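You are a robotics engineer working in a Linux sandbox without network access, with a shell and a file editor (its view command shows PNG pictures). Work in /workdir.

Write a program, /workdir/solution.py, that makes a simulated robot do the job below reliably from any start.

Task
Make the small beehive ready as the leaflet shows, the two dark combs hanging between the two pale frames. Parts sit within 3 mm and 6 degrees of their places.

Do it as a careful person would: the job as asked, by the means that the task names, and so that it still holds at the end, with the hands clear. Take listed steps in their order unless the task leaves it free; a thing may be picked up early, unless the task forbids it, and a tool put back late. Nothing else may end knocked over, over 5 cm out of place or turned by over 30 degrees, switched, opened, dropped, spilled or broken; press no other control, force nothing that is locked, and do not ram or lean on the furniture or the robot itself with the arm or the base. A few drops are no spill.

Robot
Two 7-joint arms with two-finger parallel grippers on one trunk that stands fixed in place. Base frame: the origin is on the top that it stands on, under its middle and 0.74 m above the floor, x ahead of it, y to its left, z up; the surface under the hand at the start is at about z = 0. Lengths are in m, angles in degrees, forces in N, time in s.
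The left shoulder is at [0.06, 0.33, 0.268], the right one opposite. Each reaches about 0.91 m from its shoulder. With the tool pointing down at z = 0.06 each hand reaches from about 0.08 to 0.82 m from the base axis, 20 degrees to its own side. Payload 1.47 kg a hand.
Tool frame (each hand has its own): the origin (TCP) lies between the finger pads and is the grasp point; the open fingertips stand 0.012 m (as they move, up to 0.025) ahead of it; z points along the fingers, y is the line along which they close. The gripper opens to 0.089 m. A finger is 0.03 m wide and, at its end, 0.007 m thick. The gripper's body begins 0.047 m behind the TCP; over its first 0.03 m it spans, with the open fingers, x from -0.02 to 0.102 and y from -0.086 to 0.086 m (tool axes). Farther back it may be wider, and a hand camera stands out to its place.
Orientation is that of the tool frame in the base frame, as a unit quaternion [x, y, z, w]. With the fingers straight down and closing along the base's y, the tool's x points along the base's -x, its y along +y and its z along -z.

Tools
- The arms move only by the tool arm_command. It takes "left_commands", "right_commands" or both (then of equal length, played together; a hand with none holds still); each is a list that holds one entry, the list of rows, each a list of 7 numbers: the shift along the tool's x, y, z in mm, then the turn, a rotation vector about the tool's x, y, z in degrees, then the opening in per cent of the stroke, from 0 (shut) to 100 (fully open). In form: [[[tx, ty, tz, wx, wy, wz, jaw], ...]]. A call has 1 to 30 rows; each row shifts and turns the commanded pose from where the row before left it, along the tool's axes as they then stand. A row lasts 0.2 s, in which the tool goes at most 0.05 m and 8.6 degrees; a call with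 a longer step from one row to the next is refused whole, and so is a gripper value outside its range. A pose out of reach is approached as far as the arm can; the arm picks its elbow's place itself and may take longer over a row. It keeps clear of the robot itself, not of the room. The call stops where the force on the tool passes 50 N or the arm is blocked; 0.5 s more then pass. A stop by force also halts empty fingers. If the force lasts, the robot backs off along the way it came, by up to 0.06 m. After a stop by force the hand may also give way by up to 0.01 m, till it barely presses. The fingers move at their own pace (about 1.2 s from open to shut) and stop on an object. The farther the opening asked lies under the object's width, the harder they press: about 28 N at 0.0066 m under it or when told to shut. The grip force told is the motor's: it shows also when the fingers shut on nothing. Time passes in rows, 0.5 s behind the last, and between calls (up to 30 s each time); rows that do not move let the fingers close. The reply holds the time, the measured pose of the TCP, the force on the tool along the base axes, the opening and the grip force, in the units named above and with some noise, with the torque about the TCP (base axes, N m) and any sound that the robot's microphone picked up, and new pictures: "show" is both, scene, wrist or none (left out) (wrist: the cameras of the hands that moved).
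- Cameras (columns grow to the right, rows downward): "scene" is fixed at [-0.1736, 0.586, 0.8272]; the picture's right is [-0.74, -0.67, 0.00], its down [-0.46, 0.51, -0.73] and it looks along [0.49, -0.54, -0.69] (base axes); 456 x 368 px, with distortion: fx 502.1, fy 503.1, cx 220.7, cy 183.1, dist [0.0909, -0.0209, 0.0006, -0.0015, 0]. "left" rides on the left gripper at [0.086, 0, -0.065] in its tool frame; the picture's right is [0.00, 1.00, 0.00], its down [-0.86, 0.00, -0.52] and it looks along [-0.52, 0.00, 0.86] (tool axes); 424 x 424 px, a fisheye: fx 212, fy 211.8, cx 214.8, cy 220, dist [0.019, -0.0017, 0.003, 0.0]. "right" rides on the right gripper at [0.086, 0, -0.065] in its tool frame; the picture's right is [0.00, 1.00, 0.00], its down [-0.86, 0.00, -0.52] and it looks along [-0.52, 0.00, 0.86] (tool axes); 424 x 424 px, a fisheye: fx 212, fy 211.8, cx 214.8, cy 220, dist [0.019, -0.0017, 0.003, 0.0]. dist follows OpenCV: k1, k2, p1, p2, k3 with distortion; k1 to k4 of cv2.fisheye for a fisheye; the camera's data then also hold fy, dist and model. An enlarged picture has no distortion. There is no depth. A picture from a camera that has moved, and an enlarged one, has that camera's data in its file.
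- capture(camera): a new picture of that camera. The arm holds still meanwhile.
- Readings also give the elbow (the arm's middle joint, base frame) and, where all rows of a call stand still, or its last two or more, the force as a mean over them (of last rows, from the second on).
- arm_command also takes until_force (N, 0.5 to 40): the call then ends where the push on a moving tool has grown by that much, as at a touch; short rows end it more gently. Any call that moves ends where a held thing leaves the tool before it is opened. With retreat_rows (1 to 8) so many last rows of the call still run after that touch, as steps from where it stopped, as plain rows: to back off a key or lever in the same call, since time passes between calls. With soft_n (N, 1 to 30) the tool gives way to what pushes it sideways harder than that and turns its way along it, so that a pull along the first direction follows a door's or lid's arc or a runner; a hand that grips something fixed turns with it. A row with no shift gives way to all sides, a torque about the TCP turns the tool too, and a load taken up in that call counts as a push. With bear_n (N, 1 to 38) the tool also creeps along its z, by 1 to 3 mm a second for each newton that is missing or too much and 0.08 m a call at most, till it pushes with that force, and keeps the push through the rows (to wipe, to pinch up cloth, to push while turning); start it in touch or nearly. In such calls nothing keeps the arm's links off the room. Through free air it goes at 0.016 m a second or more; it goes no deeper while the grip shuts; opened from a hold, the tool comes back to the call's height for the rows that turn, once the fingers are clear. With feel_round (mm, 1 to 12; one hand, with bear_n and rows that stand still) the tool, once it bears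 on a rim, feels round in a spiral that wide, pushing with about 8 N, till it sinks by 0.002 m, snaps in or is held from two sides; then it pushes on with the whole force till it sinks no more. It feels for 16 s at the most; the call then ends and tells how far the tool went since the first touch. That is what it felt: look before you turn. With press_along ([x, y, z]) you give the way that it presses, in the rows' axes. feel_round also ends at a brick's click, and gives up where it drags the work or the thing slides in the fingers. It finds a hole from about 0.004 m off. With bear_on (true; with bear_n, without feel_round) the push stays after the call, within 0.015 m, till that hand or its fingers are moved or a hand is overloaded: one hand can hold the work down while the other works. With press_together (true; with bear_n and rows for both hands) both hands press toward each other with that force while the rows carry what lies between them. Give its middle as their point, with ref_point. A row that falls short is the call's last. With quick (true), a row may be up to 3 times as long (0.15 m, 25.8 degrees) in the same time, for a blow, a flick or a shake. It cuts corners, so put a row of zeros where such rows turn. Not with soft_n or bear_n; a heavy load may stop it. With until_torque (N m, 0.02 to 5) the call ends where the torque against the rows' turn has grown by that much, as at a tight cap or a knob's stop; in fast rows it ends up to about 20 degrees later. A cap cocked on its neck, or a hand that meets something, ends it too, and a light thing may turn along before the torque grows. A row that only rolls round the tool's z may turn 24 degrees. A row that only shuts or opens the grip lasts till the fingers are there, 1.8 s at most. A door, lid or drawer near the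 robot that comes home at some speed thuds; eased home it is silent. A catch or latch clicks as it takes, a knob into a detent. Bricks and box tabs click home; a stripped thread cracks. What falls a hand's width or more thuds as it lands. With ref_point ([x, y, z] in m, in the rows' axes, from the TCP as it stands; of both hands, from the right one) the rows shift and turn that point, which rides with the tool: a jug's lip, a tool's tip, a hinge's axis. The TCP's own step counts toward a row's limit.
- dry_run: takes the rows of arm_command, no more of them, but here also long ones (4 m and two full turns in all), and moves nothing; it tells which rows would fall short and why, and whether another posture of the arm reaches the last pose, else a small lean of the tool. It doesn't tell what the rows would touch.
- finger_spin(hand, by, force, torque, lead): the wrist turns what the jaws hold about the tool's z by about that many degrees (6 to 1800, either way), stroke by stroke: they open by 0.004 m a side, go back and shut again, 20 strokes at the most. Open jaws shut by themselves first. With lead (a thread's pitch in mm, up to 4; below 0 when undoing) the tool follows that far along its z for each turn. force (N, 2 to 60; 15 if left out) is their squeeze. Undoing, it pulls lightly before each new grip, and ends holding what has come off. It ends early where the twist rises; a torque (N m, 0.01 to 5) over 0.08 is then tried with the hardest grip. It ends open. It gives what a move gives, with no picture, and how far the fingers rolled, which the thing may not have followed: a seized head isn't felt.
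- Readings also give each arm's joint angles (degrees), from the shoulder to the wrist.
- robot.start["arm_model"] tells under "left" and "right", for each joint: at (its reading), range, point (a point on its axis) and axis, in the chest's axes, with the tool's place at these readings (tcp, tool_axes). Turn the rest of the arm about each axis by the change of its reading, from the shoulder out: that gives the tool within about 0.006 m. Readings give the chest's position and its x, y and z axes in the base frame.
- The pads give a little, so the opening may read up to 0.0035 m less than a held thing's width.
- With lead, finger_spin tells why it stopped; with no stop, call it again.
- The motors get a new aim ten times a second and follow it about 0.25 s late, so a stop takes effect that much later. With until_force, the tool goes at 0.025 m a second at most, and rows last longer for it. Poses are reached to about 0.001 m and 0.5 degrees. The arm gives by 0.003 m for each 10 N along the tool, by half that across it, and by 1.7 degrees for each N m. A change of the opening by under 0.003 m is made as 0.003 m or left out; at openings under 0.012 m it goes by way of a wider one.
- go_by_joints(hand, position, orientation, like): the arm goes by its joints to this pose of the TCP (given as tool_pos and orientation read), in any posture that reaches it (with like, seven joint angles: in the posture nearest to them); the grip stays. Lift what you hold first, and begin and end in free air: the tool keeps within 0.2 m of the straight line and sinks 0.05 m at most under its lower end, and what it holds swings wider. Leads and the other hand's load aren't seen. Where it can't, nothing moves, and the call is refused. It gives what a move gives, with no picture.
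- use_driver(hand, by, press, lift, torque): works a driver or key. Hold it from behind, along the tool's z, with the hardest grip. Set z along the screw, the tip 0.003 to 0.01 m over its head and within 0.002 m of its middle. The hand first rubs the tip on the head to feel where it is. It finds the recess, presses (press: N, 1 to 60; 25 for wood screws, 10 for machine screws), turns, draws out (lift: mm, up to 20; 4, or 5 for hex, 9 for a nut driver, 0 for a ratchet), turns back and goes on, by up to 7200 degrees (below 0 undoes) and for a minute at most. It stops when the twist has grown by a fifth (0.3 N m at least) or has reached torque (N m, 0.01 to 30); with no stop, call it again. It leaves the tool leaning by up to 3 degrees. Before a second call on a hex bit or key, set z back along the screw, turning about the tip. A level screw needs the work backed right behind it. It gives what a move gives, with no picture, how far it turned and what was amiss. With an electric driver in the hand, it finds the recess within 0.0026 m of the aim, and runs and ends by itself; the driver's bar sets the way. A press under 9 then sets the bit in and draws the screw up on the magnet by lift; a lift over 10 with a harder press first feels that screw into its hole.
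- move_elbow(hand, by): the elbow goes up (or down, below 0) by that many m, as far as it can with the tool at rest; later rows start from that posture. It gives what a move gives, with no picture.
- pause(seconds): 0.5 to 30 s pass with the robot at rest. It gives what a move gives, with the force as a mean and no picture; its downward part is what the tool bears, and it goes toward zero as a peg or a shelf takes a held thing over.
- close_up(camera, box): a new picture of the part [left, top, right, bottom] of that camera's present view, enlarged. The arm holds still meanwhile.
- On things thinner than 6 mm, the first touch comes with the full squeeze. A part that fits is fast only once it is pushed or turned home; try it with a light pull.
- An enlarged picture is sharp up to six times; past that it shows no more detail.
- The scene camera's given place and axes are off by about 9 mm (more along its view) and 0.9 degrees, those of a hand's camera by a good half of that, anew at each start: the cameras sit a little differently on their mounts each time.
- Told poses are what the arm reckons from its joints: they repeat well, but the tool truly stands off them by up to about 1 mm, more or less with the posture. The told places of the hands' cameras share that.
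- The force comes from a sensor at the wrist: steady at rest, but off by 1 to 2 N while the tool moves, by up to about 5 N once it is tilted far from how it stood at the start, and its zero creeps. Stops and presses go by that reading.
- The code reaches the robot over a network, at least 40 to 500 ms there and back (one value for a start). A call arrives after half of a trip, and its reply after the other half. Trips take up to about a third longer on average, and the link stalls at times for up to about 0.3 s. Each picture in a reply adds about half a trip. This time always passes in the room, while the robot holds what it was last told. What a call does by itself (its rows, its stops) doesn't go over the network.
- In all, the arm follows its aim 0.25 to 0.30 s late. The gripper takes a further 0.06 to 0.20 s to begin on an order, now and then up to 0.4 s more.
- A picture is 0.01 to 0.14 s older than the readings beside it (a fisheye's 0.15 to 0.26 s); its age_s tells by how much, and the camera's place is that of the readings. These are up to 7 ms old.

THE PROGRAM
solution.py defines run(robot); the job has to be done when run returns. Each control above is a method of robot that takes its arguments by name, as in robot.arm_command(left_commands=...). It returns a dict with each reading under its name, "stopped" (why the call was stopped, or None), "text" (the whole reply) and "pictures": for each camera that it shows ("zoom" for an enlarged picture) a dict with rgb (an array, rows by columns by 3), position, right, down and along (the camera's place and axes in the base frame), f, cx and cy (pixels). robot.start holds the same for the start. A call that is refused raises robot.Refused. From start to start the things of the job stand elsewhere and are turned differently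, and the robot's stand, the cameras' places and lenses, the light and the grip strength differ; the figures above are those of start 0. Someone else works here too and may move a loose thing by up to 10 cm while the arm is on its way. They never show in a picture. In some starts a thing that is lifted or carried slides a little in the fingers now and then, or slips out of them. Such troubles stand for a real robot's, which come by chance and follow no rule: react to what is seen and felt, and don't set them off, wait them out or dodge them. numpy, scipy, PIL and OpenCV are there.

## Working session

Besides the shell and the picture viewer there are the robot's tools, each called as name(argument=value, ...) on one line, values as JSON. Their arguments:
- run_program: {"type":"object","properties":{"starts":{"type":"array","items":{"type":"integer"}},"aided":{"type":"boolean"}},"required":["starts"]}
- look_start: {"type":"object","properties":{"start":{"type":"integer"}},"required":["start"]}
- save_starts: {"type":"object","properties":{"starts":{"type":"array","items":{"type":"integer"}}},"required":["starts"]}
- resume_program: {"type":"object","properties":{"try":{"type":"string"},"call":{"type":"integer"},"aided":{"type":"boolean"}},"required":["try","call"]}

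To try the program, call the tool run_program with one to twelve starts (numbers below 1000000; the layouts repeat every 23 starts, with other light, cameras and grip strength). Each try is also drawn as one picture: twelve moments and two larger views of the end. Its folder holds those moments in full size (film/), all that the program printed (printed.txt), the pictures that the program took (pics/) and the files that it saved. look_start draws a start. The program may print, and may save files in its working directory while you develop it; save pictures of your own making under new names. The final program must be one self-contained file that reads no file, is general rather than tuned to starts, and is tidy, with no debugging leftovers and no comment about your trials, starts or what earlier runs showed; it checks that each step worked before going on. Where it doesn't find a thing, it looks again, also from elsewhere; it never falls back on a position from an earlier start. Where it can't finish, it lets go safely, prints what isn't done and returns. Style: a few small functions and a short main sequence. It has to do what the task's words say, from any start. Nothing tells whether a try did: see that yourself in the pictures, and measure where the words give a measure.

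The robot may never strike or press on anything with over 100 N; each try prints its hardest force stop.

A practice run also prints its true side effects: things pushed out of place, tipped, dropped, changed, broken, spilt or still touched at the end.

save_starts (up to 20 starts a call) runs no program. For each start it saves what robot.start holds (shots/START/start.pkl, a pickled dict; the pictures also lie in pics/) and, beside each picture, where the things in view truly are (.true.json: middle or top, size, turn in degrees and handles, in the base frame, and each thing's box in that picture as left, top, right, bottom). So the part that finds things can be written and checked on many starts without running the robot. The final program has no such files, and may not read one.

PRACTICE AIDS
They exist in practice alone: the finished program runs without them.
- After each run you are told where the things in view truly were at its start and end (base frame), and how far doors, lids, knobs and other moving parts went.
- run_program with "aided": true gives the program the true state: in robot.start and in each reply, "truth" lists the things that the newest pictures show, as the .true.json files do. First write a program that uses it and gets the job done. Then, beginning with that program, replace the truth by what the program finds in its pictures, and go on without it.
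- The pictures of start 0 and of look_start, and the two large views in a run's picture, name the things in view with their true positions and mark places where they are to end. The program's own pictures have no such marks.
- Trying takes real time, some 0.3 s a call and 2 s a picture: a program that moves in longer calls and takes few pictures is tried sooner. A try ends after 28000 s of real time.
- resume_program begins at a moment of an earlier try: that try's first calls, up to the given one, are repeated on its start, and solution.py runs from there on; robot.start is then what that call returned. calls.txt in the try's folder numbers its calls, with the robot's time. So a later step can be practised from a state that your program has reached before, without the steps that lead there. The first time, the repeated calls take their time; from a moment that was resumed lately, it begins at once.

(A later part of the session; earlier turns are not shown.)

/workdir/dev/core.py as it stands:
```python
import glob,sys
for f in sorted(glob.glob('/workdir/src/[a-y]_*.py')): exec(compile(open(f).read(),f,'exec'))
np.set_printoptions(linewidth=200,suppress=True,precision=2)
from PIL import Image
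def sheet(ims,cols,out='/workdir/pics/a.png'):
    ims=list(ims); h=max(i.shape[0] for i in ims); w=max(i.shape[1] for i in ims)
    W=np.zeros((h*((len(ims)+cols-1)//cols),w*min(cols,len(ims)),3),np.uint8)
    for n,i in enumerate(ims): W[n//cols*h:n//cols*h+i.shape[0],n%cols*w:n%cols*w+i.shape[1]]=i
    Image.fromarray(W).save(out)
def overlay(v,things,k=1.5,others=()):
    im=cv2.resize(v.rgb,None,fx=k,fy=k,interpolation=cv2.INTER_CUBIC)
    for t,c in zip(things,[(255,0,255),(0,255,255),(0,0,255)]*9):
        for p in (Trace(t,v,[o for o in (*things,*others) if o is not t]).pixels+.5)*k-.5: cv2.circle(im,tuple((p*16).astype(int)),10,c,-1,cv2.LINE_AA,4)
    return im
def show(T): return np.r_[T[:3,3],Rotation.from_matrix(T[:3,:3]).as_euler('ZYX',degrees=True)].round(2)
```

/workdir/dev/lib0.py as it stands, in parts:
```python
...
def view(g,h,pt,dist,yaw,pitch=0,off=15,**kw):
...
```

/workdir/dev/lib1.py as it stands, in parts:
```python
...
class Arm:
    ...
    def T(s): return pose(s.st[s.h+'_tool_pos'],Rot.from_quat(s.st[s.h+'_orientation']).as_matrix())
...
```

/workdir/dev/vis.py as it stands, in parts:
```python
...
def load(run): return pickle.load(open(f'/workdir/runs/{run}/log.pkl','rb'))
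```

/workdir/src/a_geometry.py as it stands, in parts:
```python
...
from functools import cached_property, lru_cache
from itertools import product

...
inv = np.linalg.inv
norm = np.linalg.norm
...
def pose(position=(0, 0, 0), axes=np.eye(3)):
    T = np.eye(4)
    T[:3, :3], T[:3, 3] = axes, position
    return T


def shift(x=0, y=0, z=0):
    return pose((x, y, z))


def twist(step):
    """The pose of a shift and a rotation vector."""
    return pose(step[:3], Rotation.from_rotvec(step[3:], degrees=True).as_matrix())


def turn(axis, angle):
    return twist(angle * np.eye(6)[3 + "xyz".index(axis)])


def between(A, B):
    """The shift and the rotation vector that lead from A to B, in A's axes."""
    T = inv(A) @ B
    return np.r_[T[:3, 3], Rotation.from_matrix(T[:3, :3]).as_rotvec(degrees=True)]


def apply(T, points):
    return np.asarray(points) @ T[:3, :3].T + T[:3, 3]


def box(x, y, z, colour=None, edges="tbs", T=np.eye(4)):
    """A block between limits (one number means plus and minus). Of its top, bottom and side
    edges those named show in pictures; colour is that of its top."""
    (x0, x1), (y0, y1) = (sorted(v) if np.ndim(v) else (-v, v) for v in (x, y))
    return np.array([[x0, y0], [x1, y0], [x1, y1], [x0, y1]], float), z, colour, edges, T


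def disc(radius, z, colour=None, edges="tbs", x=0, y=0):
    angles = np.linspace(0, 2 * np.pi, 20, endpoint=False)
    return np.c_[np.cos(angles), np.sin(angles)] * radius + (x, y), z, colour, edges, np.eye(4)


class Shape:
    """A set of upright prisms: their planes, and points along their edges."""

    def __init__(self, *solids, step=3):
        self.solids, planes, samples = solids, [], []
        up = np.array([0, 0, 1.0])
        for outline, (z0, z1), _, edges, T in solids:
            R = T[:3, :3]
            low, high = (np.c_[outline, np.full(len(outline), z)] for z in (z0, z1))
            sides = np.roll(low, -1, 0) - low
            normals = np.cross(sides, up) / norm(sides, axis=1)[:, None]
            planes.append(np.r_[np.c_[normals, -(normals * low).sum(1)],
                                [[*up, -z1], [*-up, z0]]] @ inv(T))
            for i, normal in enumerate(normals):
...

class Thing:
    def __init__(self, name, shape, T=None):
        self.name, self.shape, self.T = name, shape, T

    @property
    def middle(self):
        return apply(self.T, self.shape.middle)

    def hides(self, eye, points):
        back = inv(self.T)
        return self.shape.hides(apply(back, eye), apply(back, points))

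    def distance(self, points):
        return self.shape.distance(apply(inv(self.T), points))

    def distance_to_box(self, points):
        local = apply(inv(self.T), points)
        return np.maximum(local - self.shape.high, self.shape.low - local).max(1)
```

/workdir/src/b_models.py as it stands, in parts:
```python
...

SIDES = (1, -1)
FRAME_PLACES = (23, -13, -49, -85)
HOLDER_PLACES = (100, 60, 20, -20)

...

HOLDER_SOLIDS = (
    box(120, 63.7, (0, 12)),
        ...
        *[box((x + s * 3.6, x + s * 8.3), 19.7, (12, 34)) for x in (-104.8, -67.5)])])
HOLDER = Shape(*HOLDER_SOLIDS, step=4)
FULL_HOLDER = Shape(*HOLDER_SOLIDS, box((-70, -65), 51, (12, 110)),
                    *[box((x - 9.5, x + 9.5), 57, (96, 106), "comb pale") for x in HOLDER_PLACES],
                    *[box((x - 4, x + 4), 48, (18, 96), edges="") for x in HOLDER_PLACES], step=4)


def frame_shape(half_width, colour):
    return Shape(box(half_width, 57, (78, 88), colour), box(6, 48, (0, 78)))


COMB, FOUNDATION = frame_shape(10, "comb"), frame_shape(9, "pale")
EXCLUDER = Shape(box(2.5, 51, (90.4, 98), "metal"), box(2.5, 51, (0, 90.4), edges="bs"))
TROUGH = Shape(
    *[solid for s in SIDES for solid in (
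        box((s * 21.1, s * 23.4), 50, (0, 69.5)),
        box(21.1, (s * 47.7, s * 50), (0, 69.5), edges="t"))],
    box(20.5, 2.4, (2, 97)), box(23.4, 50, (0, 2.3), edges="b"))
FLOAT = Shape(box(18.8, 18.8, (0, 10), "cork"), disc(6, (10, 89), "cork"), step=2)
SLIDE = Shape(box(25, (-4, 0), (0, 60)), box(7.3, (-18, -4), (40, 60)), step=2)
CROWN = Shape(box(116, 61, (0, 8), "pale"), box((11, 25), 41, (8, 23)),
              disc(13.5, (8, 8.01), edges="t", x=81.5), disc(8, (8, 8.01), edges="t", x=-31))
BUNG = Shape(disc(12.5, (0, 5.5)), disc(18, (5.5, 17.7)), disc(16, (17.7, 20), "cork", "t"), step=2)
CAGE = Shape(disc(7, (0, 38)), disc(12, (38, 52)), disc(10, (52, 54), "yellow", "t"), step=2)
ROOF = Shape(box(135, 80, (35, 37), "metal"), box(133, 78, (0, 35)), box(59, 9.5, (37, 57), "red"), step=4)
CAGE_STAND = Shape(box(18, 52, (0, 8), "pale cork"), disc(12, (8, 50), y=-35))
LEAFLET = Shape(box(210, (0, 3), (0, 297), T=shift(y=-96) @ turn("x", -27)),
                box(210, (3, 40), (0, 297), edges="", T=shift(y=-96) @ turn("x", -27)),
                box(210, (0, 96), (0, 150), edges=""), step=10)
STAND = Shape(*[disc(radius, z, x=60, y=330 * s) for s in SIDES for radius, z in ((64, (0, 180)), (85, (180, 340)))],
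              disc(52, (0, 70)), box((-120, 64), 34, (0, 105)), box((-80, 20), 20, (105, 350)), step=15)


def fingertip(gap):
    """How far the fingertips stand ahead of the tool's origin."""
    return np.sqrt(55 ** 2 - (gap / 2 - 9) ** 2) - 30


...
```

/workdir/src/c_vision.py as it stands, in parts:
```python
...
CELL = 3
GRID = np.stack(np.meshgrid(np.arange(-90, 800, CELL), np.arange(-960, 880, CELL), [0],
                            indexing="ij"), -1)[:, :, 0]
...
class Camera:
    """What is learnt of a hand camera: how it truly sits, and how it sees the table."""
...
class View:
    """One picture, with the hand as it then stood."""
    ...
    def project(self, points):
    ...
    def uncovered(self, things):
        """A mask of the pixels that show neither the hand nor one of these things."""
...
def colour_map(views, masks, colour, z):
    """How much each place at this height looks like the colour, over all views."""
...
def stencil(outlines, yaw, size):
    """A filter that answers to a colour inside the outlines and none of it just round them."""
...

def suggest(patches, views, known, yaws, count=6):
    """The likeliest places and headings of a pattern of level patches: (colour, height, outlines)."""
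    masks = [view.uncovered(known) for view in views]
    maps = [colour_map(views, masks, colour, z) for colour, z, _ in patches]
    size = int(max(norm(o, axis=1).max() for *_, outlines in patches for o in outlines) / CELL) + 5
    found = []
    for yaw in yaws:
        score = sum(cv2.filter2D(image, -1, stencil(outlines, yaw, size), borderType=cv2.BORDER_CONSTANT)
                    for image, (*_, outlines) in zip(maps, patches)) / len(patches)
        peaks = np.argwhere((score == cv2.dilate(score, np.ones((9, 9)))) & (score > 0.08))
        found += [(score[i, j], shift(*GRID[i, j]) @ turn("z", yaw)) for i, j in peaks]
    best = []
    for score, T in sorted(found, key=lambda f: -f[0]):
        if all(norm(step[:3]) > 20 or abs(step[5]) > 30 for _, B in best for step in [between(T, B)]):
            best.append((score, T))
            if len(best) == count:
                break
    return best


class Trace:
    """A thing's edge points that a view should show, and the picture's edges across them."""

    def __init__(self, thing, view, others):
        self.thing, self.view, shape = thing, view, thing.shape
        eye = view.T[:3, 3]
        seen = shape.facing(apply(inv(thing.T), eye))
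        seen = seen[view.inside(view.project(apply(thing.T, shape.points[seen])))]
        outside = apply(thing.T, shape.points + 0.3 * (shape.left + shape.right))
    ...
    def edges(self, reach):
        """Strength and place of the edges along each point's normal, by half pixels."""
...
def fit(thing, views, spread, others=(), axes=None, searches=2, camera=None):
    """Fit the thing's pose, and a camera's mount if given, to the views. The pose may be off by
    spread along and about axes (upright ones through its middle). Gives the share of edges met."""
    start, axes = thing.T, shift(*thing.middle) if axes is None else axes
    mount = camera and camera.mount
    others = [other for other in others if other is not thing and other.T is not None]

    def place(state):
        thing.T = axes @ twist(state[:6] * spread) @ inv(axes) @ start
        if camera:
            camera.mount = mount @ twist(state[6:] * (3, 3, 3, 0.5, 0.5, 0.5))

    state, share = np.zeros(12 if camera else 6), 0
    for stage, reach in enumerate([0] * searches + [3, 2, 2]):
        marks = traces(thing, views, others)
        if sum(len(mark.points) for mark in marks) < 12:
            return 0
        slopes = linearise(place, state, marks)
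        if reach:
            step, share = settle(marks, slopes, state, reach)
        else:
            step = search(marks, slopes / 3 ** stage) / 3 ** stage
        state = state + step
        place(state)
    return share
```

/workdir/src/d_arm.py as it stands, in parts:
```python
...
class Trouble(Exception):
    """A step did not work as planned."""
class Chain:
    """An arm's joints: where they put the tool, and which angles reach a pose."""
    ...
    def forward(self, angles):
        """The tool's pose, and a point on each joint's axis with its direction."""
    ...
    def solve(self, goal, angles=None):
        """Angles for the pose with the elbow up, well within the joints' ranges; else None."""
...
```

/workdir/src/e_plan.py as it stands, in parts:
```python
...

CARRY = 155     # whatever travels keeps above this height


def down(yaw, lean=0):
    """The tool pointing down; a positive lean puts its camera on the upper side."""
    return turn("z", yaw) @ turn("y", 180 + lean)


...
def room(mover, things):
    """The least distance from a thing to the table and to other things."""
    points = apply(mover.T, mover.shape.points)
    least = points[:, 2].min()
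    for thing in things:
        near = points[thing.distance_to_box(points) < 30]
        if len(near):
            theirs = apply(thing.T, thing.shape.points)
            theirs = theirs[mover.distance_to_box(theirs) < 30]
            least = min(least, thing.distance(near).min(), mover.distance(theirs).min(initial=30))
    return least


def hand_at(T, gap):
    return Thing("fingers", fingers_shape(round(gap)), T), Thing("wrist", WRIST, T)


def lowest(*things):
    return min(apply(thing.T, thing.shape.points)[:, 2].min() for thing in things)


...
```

View /workdir/start0/pics/000_scene.png

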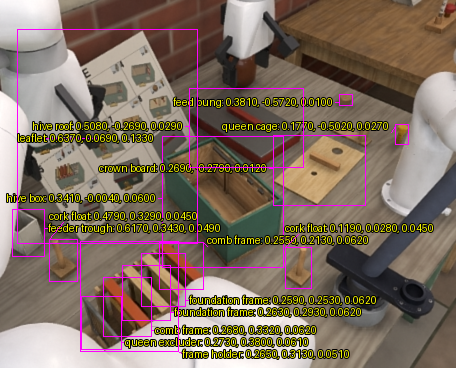

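```bash
cd /workdir; python3 -c "
import pickle,numpy as np,glob
np.set_printoptions(precision=3,suppress=True,linewidth=200)
for r in ['009_start0','005_start0']:
  L=pickle.load(open(f'runs/{r}/log.pkl','rb'))
  for c in L[:9]:
    R=c['T'][:3,:3]
    print(c['tag'],c['box'],R.T@c['along'],R.T@c['right'],round(c['f']),c['cx'],c['cy'],c['rgb'].shape,c['tool'])
"; cat runs/009_start0/printed.txt | head -40; cat runs/007_start0/printed.txt | head -40
```

```text
holder [124, 55, 304, 235] [-0.515 -0.001  0.857] [-0.001  1.     0.001] 371 213.9 392.7 (424, 424, 3) ([0.2598, 0.2613, 0.2852], [-0.658, 0.732, 0.117, 0.13])
holder [124, 55, 304, 235] [-0.518 -0.001  0.856] [-0.002  1.     0.001] 371 213.9 392.7 (424, 424, 3) ([0.2727, 0.3039, 0.2907], [0.902, -0.423, -0.079, -0.035])
holder [124, 55, 304, 235] [-0.516 -0.002  0.857] [-0.002  1.     0.001] 371 213.9 392.7 (424, 424, 3) ([0.2969, 0.3098, 0.289], [0.99, -0.053, -0.13, -0.006])
holder [124, 56, 304, 236] [-0.518 -0.002  0.855] [-0.002  1.     0.001] 372 213.9 390.5 (424, 424, 3) ([0.2897, 0.3337, 0.2886], [0.932, 0.338, -0.122, 0.045])
holder [124, 55, 304, 235] [-0.517 -0.     0.856] [-0.001  1.    -0.   ] 371 213.9 392.7 (424, 424, 3) ([0.2763, 0.4205, 0.2641], [0.709, 0.638, -0.224, 0.201])
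holder [125, 56, 305, 236] [-0.518 -0.001  0.855] [-0.002  1.     0.   ] 372 211.3 390.3 (424, 424, 3) ([0.2572, 0.3224, 0.2908], [0.42, 0.903, -0.037, 0.077])
excl [154, 67, 274, 187] [-0.517 -0.     0.856] [-0.001  1.    -0.   ] 572 214.5 513.7 (424, 424, 3) ([0.2823, 0.46, 0.2169], [0.709, 0.637, -0.224, 0.201])
excl [154, 67, 274, 187] [-0.517 -0.001  0.856] [-0.003  1.    -0.   ] 572 214.5 513.7 (424, 424, 3) ([0.2911, 0.4216, 0.2229], [0.917, 0.335, -0.203, 0.073])
excl [154, 67, 274, 187] [-0.518 -0.001  0.855] [-0.001  1.     0.001] 572 214.5 513.7 (424, 424, 3) ([0.2959, 0.4082, 0.223], [0.975, -0.051, -0.216, -0.011])
jump [-27. -41.   0. 135.   0.  86. -27.] [-25. -41.  -1. 135.  -0.  86. -26.] 3.0 3.5 [ 0.1 -0.3 -0.2] 
jump [ 39. -48.   0. 146. -17.  93. -56.] [ 39. -47.  -0. 146. -17.  93. -56.] 2.4 2.0 [ 0.   0.  -0.4] 
jump [ 14. -47.   0. 143.  -6.  91. -36.] [ 14. -47.  -0. 143.  -6.  91. -36.] 1.3 1.6 [-0.3  0.2 -0. ] 
jump [  5. -35.   0. 136.  -0.  93.  -1.] [  5. -35.   0. 136.  -0.  94.  -1.] 1.6 1.3 [0.4 0.4 0.3] 
jump [ -9. -39.  -0. 139.   8.  93.  30.] [ -8. -39.  -1. 139.   7.  92.  31.] 1.5 1.5 [ 0.   0.2 -0.3] 
jump [-45. -27.  -0. 138.  21.  97.  36.] [-44. -27.  -1. 138.  21.  97.  36.] 1.5 2.0 [-0.1 -0.3  0.1] 
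jump [ -8. -65.  -0. 153.   8.  86. 122.] [-10. -65.   1. 153.   9.  87. 121.] 2.5 2.2 [-0.2  0.3  0.2] 
jump [-49. -18.  -0. 138.  19.  89.  30.] [-47. -18.  -2. 138.  19.  89.  30.] 2.7 2.7 [-0.3  0.5  0.1] 
jump [-27. -22.  -0. 138.   5.  88.  12.] [-26. -22.  -1. 138.   5.  88.  12.] 1.3 1.3 [-0.  -0.4 -0.1] 
jump [-11. -23.   0. 139.  -7.  88. -15.] [-11. -23.  -0. 139.  -7.  88. -15.] 1.4 1.4 [0.1 0.2 0.2] 
jump [-12.   1.   0. 127. -17.  89. -21.] [-12.   1.  -1. 127. -17.  89. -21.] 1.4 1.7 [-0.5  0.6 -0.1] 
jump [-32. -22.  -0. 145.  -1.  77.  -1.] [-32. -22.   0. 145.  -0.  77.  -2.] 1.4 1.8 [-0.6  0.1 -0.4] 
jump [-19. -51.   0. 167.  -0.  64.  56.] [-20. -51.   0. 167.   0.  64.  56.] 2.0 2.1 [-0.2 -0.1 -0.4] 
jump [ -7. -29.   0. 154. -29.  70. -54.] [ -7. -29.  -1. 154. -30.  70. -54.] 3.0 2.3 [ 0.2 -0.2 -0.2] 
jump [-27. -19.  -0. 139.  40.  63.  74.] [-24. -19.  -2. 139.  39.  63.  74.] 3.4 2.8 [ 0.2  0.6 -0.3] 
jump [  -6.   -4.   -0.  119.    0.   65. -126.] [  -3.   -4.   -3.  119.   -0.   65. -126.] 4.9 4.1 [-0.2  0.4  0.1] 
jump [ 10.   1.  -0. 112. -15.  81. -46.] [  4.   1.   6. 111. -15.  81. -45.] 2.5 2.2 [-0.5 -0.6 -0.3] 
jump [  -0.   11.   -0.   97.   -6.   63. -148.] [  -1.   11.    0.   97.   -6.   63. -148.] 2.9 2.4 [-0.2 -0.3 -0.2] 
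jump [-24.  20.   0.  90.  34.  82.  67.] [-23.  20.  -1.  90.  34.  82.  67.] 5.1 5.7 [-0.  -0.1 -0.2] 
jump [ -8.   2.   0. 111.  18.  55. 123.] [ -7.   2.  -1. 112.  18.  55. 123.] 2.0 1.5 [-0.4  0.1  0.1] 
jump [ 0. 15.  0. 90.  5. 77. 69.] [ 0. 15. -0. 90.  5. 77. 69.] 2.1 1.8 [-0.3  0.1  0.1] 
jump [ 37. -35.  -0. 137.  -0.  79. -53.] [ 38. -36.  -1. 137.  -0.  79. -53.] 3.3 4.1 [-0.1  0.2  0.1] 
jump [ -1. -49.  -1. 152.  60.  84.  78.] [ -1. -49.  -1. 152.  60.  85.  78.] 2.8 3.5 [-0.6 -0.3 -0.2] 
jump [  37.  -35.   -0.  137.   -0.   79. -113.] [  38.  -36.   -1.  137.   -0.   79. -113.] 2.1 2.3 [-0.1  0.2 -0.4] 
jump [ 37. -35.   0. 137.  -0.  79. 127.] [ 38. -36.  -1. 137.  -1.  79. 128.] 5.5 6.7 [ 0.2  0.2 -0.4] 
jump [ 37. -35.   0. 137.  -0.  79.  37.] [ 36. -35.   1. 137.   1.  79.  36.] 2.7 3.0 [ 0.   0.3 -0.5] 
taken
left [0.268 0.313 0.283] 0 0 err 0.0008 [68.1, -74.8, -32.3, 146.7, -32.1, 103.1, -129.5]
left [0.24  0.338 0.28 ] -45 10 err 0.0005 [75.5, -99.8, -27.7, 151.5, -36.7, 114.7, -166.5]
left [0.265 0.31  0.283] -96 0 err 0.001 [128.1, -109.0, -24.5, 139.1, -41.6, 143.7, -175.4]
left [0.276 0.422 0.255] -96 30 err 0.0952 [129.7, -115.7, -19.0, 138.3, -40.6, 147.4, -175.3]
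left [0.174 0.323 0.264] -6 25 err 0.0333 [93.0, -115.6, -11.8, 159.2, -35.5, 124.7, -143.8]
left [0.361 0.303 0.261] -6 -25 err 0.0006 [109.2, -75.4, -61.2, 117.2, -40.9, 122.7, -122.1]
left [0.334 0.394 0.234] -6 0 err 0.0005 [84.4, -97.2, -46.9, 141.4, -57.9, 121.3, -134.0]
left [0.26  0.418 0.242] -50 25 err 0.0232 [65.6, -115.6, -39.4, 152.3, -52.8, 117.4, -175.4]
left [0.272 0.373 0.241] -96 10 err 0.036 [67.3, -115.3, -38.9, 151.7, -52.6, 118.2, -175.2]
left [0.283 0.472 0.229] -96 40 err 0.0657 [67.5, -115.2, -39.0, 151.6, -52.6, 118.2, -175.5]
left [0.353 0.457 0.144] -15 0 err 0.0009 [67.4, -98.1, -64.9, 146.0, -73.0, 110.4, -160.4]
left [0.267 0.48  0.157] -15 35 err 0.0429 [38.8, -115.9, -64.7, 162.4, -75.6, 103.5, -175.7]
left [0.273 0.411 0.144] -105 0 err 0.0662 [39.5, -115.2, -64.3, 162.3, -75.3, 103.7, -175.6]
left [0.299 0.509 0.154] -105 40 err 0.0436 [40.3, -115.8, -63.9, 162.2, -75.4, 104.3, -175.1]
left [0.299 0.479 0.158] -150 30 err 0.0179 [41.0, -115.4, -63.9, 161.6, -75.0, 104.4, -175.2]
left [0.313 0.468 0.157] -195 35 err 0.005 [41.4, -115.2, -63.7, 161.4, -74.7, 104.3, -175.4]
left [0.51  0.276 0.204] -60 0 err 0.1039 [138.3, -114.5, -27.1, 119.0, -85.9, 155.7, -175.1]
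left [0.454 0.343 0.213] -30 30 err 0.0006 [85.2, -115.6, -58.6, 148.4, -87.4, 99.4, -163.9]
left [0.479 0.358 0.213] -90 30 err 0.0243 [86.1, -115.8, -58.7, 144.4, -83.3, 98.8, -175.3]
left [0.667 0.314 0.253] -30 0 err 0.0006 [139.0, -73.8, -72.9, 71.2, -79.1, 111.0, -175.5]
left [0.601 0.341 0.261] 9 20 err 0.0009 [111.2, -79.4, -64.8, 112.9, -86.9, 97.2, -124.6]
left [0.626 0.286 0.253] -81 0 err 0.0276 [127.6, -90.0, -56.8, 98.7, -90.0, 114.2, -175.5]
left [0.609 0.394 0.255] -81 30 err 0.084 [127.7, -89.8, -57.0, 98.4, -90.0, 114.2, -175.4]
left [ 0.34  -0.007  0.303] -103 0 err 0.0071 [175.2, -91.3, -44.4, 106.0, -75.6, 134.0, -175.3]
left [ 0.342 -0.006  0.303] -60 0 err 0.0012 [166.0, -79.6, -54.1, 106.0, -67.1, 120.0, -138.5]
left [ 0.344 -0.005  0.303] -13 0 err 0.0007 [159.4, -70.4, -59.5, 107.0, -60.6, 111.4, -95.6]
STOP stopped in row 12 (left hand): the arm was blocked (forearm on something outside); the commanded pose is now the measured one
left [0.362 0.085 0.284] -103 25 err 0.0215 [155.0, -110.7, -35.3, 125.6, -75.1, 122.6, -175.3]Traceback (most recent call last):
  File "<string>", line 5, in <module>
    L=pickle.load(open(f'runs/{r}/log.pkl','rb'))
                  ~~~~^^^^^^^^^^^^^^^^^^^^^^^^^^
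FileNotFoundError: [Errno 2] No such file or directory: 'runs/005_start0/log.pkl'
```

```bash
cd /workdir; mkdir -p old; cp -r src old/src0; python3 - <<'EOF'
import re
p='src/a_geometry.py'; s=open(p).read()
s=s.replace('''    """A set of upright prisms: their planes, and points along their edges."""

    def __init__(self, *solids, step=3):
        self.solids, planes, samples = solids, [], []
''','''    """A set of upright prisms: their planes, and points along their edges. It looks the same
    when turned by period, lies on the table as rest says, and shows patches from above."""

    def __init__(self, *solids, step=3, period=360, rest=np.eye(4), patches=None):
        self.solids, self.period, self.rest, self.patches = solids, period, rest, {}
        for outline, (_, top), colour, _, _ in patches or solids:
            if colour:
                self.patches.setdefault((colour, top), []).append(outline)
        planes, samples = [], []
''')
s=s.replace('''class Thing:
    def __init__(self, name, shape, T=None):
        self.name, self.shape, self.T = name, shape, T

    @property
    def middle(self):
        return apply(self.T, self.shape.middle)
''','''class Thing:
    """A shape at a pose. It moves with its carrier, if it has one."""

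    def __init__(self, name, shape, local=None, carrier=None):
        self.name, self.shape, self.local, self.carrier = name, shape, local, carrier

    @property
    def T(self):
        return self.carrier.T @ self.local if self.carrier else self.local

    @T.setter
    def T(self, T):
        self.local = inv(self.carrier.T) @ T if self.carrier else T

    def rest_on(self, carrier):
        T, self.carrier = self.T, carrier
        self.T = T

    @property
    def middle(self):
        return apply(self.T, self.shape.middle)

    @property
    def points(self):
        return apply(self.T, self.shape.points)
''')
s=s.replace("from itertools import product","from itertools import permutations, product")
open(p,'w').write(s)

p='src/b_models.py'; s=open(p).read()
a=s.index('HOLDER_SOLIDS = ('); b=s.index('STAND = Shape(*[disc')
s=s[:a]+'''HOLDER = Shape(
    box(120, 63.7, (0, 12)),
    *[solid for s in SIDES for solid in (
        box((-44, 120), (s * 50.5, s * 62), (86, 96)),
        *[box((x - 5, x + 5), (s * 50.5, s * 62), (12, 86), edges="") for x in (-39, 115)],
        *[box((x - 3, x + 3), (s * 50.5, s * 63), (96, 101), edges="") for x in (-40, 0, 40, 80)],
        *[box((x + s * 3.6, x + s * 8.3), 19.7, (12, 34)) for x in (-104.8, -67.5)])], step=4)
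FULL_HOLDER = Shape(*HOLDER.solids, box((-70, -65), 51, (12, 110)),
                    *[box((x - 9.5, x + 9.5), 57, (96, 106), "comb pale") for x in HOLDER_PLACES],
                    *[box((x - 4, x + 4), 48, (18, 96), edges="") for x in HOLDER_PLACES], step=4)
COMB = Shape(box(10, 57, (78, 88), "comb"), box(6, 48, (0, 78)), period=180)
FOUNDATION = Shape(box(9, 57, (78, 88), "pale"), box(6, 48, (0, 78)), period=180)
EXCLUDER = Shape(box(2.5, 51, (90.4, 98), "metal"), box(2.5, 51, (0, 90.4), edges="bs"), period=180)
TROUGH = Shape(
    *[solid for s in SIDES for solid in (
        box((s * 21.1, s * 23.4), 50, (0, 69.5)),
        box(21.1, (s * 47.7, s * 50), (0, 69.5), edges="t"))],
    box(20.5, 2.4, (2, 97)), box(23.4, 50, (0, 2.3), edges="b"),
    period=180, patches=[box(19, (s * 5, s * 45), (0, 66), "shade") for s in SIDES])
FLOAT = Shape(box(18.8, 18.8, (0, 10), "cork"), disc(6, (10, 89), "cork"), step=2, period=90)
SLIDE = Shape(box(25, (-4, 0), (0, 60)), box(7.3, (-18, -4), (40, 60)), step=2,
              rest=shift(z=5) @ turn("x", 71) @ shift(0, 9, -30), patches=[box(25, 28, (0, 13), "yellow")])
CROWN = Shape(box(116, 61, (0, 8), "pale"), box((11, 25), 41, (8, 23)),
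              disc(13.5, (8, 8.01), edges="t", x=81.5), disc(8, (8, 8.01), edges="t", x=-31))
BUNG = Shape(disc(12.5, (0, 5.5)), disc(18, (5.5, 17.7)), disc(16, (17.7, 20), "cork", "t"), step=2, period=ROUND)
CAGE = Shape(disc(7, (0, 38)), disc(12, (38, 52)), disc(10, (52, 54), "yellow", "t"), step=2, period=ROUND)
ROOF = Shape(box(135, 80, (35, 37), "metal"), box(133, 78, (0, 35)), box(59, 9.5, (37, 57), "red"),
             step=4, period=180)
CAGE_STAND = Shape(box(18, 52, (0, 8), "pale cork"), disc(12, (8, 50), y=-35))
LEAFLET = Shape(
    box(210, (0, 3), (0, 297), T=shift(y=-96) @ turn("x", -27)),
    box(210, (3, 40), (0, 297), edges="", T=shift(y=-96) @ turn("x", -27)),
    box(210, (0, 96), (0, 150), edges=""), step=10,
    patches=[box(210, (-96, -90), (0, 6), "paper"),
             *[box((s * 202, s * 210), (z / 2 - 116, z / 2 - 76), (0, z), "paper") for s in SIDES for z in (45, 120)]])
'''+s[b:]
s=s.replace("SIDES = (1, -1)\n","SIDES = (1, -1)\nROUND = 18      # the period of round things\n")
open(p,'w').write(s)

p='src/c_vision.py'; s=open(p).read()
a=s.index('def suggest('); b=s.index('class Trace')
s=s[:a]+'''def suggest(shape, views, known, yaws):
    """The likeliest poses of a shape on the table, by its colour patches, each with its score."""
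    masks = [view.uncovered(known) for view in views]
    maps = [colour_map(views, masks, *patch) for patch in shape.patches]
    size = int(shape.radius * 1.2 / CELL) + 5
    found, best = [], []
    for yaw in yaws:
        score = sum(cv2.filter2D(image, -1, stencil(outlines, yaw, size), borderType=cv2.BORDER_CONSTANT)
                    for image, outlines in zip(maps, shape.patches.values())) / len(maps)
        peaks = np.argwhere((score == cv2.dilate(score, np.ones((9, 9)))) & (score > 0.08))
        found += [(score[i, j], GRID[i, j], yaw) for i, j in peaks]
    for score, place, yaw in sorted(found, key=lambda f: -f[0]):
        if len(best) == 6 or best and score < best[0][0] / 2:
            break
        if all(norm(place - other) > 20 or abs(wrap(yaw - turned, shape.period)) > 45 for _, other, turned in best):
            best.append((score, place, yaw))
    return [(score, shift(*place) @ turn("z", yaw) @ shape.rest) for score, place, yaw in best]


'''+s[b:]
s=s.replace("others = [other for other in others if other is not thing and other.T is not None]","others = [other for other in others if other is not thing]")
s+='''

def find(thing, views, known, yaws=None):
    """Look for a thing in views from above. Gives the share of its edges met."""
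    step = 5 if thing.shape.radius > 100 else 18
    best = 0, 0, None
    for score, thing.T in suggest(thing.shape, views, known, yaws or range(0, thing.shape.period, step)):
        near = sorted(views, key=lambda view: norm((view.T - thing.T)[:2, 3]))[:4]
        share = fit(thing, near, (5, 5, 3, 0, 0, 0.6 * step), known, searches=1)
        best = max(best, (score * share ** 2, share, thing.T), key=lambda entry: entry[0])
    _, share, thing.T = best
    return share
'''
open(p,'w').write(s)
p='src/a_geometry.py'; s=open(p).read()
s=s.replace('''def apply(T, points):''','''def wrap(angle, period):
    return (angle + period / 2) % period - period / 2


def apply(T, points):''')
open(p,'w').write(s)
EOF
cat >> src/d_arm.py <<'EOF'


class Arm:
    """One arm with its camera. Its pose is that of its tool."""

    def __init__(self, robot, name, side):
        self.robot, self.name, self.side, self.readings = robot, name, side, robot.start
        self.chain = Chain(robot.start["arm_model"][name], robot.start["chest position"], -side)
        self.camera, self.opening, self.load = Camera(), 89, None
        self.note(robot.start)
        self.first = View(robot.start["pictures"][name], self.camera, self.hand[0])

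    def note(self, reply):
        position, orientation, gap, angles = (reply[f"{self.name}_{reading}"] for reading in (
            "tool_pos", "orientation", "finger_gap", "joint angles"))
        self.T = pose(np.multiply(position, 1000), Rotation.from_quat(orientation).as_matrix())
        self.gap, self.angles = 1000 * gap, np.radians(angles)
        self.hand = hand_at(self.T, self.gap)

    def call(self, control, **arguments):
        try:
            reply = getattr(self.robot, control)(**arguments)
        except self.robot.Refused as refusal:
            raise Trouble(f"the {self.name} arm refused to move: {refusal}") from refusal
        self.note(reply)
        return reply

    def play(self, rows, **options):
        """Play rows of shifts and turns. Tells whether nothing stopped them."""
        rows = [[*map(float, row), min(100, self.opening / 0.889)] for row in rows]
        return not any(self.call("arm_command", **{self.name + "_commands": [rows[i:i + 30]]}, **options)["stopped"]
                       for i in range(0, len(rows), 30))

    def move(self, goal, step=20, **options):
        """Go straight to a pose, so many mm a row. Tells whether nothing stopped the arm."""
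        way = between(self.T, goal)
        count = 1 + int(max(norm(way[:3]) / step, norm(way[3:]) / 5))
        way /= count
        return self.play([[*way[:3] @ twist(way * i)[:3, :3], *way[3:]] for i in range(count)], **options)

    def align(self, goal):
        """Come to a pose in free air, exactly."""
        for _ in range(4):
            if not self.move(goal):
                raise Trouble(f"the {self.name} arm met something")
            miss = between(self.T, goal)
            if norm(miss[:3]) < 0.35 and norm(miss[3:]) < 0.25:
                break
        if norm(miss[:3]) > 2 or norm(miss[3:]) > 2:
            raise Trouble(f"the {self.name} arm fell short")

    def jump(self, angles):
        T = self.chain.forward(angles)[0]
        if self.call("go_by_joints", hand=self.name, position=(T[:3, 3] / 1000).tolist(),
                     orientation=Rotation.from_matrix(T[:3, :3]).as_quat().tolist(),
                     like=np.degrees(angles).tolist())["stopped"]:
            raise Trouble(f"the {self.name} arm met something")

    def grip(self, opening):
        self.opening = opening
        self.play([np.zeros(6)])

    def look(self, points=None):
        """A picture taken at rest; enlarged round the points, if given."""
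        self.call("pause", seconds=0.5)
        if points is None:
            picture = self.call("capture", camera=self.name)["pictures"][self.name]
        else:
            pixels = self.first.project(apply(self.first.hand.T @ inv(self.T), points))
            low, high = pixels.min(0).clip(50, 374), pixels.max(0).clip(50, 374)
            half = max(35, (high - low).max() / 2 + 20)
            corners = np.r_[(low + high) / 2 - half, (low + high) / 2 + half].clip(0, 424)
            picture = self.call("close_up", camera=self.name, box=corners.astype(int).tolist())["pictures"]["zoom"]
        return View(picture, self.camera, self.hand[0])
EOF
python3 - <<'EOF'
p='/workdir/src/e_plan.py'; s=open(p).read()
s=s.replace('''    points = apply(mover.T, mover.shape.points)
    least''','''    points = mover.points
    least''').replace('''            theirs = apply(thing.T, thing.shape.points)
            theirs = theirs[mover.distance_to_box(theirs) < 30]''','''            theirs = thing.points[mover.distance_to_box(thing.points) < 30]''').replace("apply(thing.T, thing.shape.points)[:, 2].min()","thing.points[:, 2].min()")
s+='''

def clear(arm, start, end, things):
    """Whether the hand and its load keep high and free while the joints go from start to end."""
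    for angles in np.linspace(start, end, 3 + int(abs(end - start).max() / 0.1))[1:-1]:
        T = arm.chain.forward(angles)[0]
        movers = [*hand_at(T, arm.gap)] + ([Thing("load", arm.load.shape, T @ arm.load.local)] if arm.load else [])
        if lowest(*movers) < CARRY - 15 or min(room(mover, things) for mover in movers) < 12:
            return False
    return True


def route(arm, goal, things):
    """Joint angles that lead to the goal: straight, or by way of high postures."""
    end = arm.chain.solve(goal)
    if end is None:
        raise Trouble(f"the {arm.name} arm can't reach there")
    ends = arm.angles, end
    raised = [arm.chain.solve(shift(z=90) @ arm.chain.forward(angles)[0], angles) for angles in ends]
    high = [np.r_[angles[0], HIGH, angles[6]] for angles in ends]
    for stops in ([], raised[:1], raised[1:], raised, high[:1], high[1:], high,
                  [raised[0], *high], [*high, raised[1]], [raised[0], *high, raised[1]]):
        if all(angles is not None for angles in stops) and all(
                clear(arm, a, b, things) for a, b in zip([arm.angles, *stops], [*stops, end])):
            return [*stops, end]
    raise Trouble(f"the {arm.name} arm has no free way")
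'''
s=s.replace("CARRY = 155     # whatever travels keeps above this height\n","CARRY = 155     # whatever travels keeps above this height\nHIGH = np.radians([-25, 0, 105, 0, 100])    # the middle joints in a high posture, tool down\n")
open(p,'w').write(s)
EOF
cd dev; OMP_NUM_THREADS=1 python3 -c "
from core import *
import pickle
st=pickle.load(open('/workdir/shots/0/start.pkl','rb'))
for h,side in(('left',-1),('right',1)):
    c=Chain(st['arm_model'][h],st['chest position'],side)
    for p in [(380,-320*side,400),(380,-320*side,450),(150,-620*side,400)]:
        print(np.degrees(c.solve(shift(*p)@down(180))))
    print(show(c.forward(np.r_[0,HIGH,0])[0]))
"
```

```text
[  1.79 -28.52   0.   115.42  -0.    93.09   1.79]
[  1.79 -25.27   0.   104.38  -0.   100.88   1.79]
[-72.77 -31.57  -0.   117.58  -0.    93.97 -72.77]
[383.68 330.01 444.94   0.     0.01 180.  ]
[  1.79 -28.48  -0.   115.38   0.    93.09   1.78]
[  1.79 -25.23  -0.   104.33   0.   100.89   1.78]
[-72.75 -31.53   0.   117.54   0.    93.98 -72.76]
[ 383.51 -329.99  444.88   -0.01    0.    180.  ]
```

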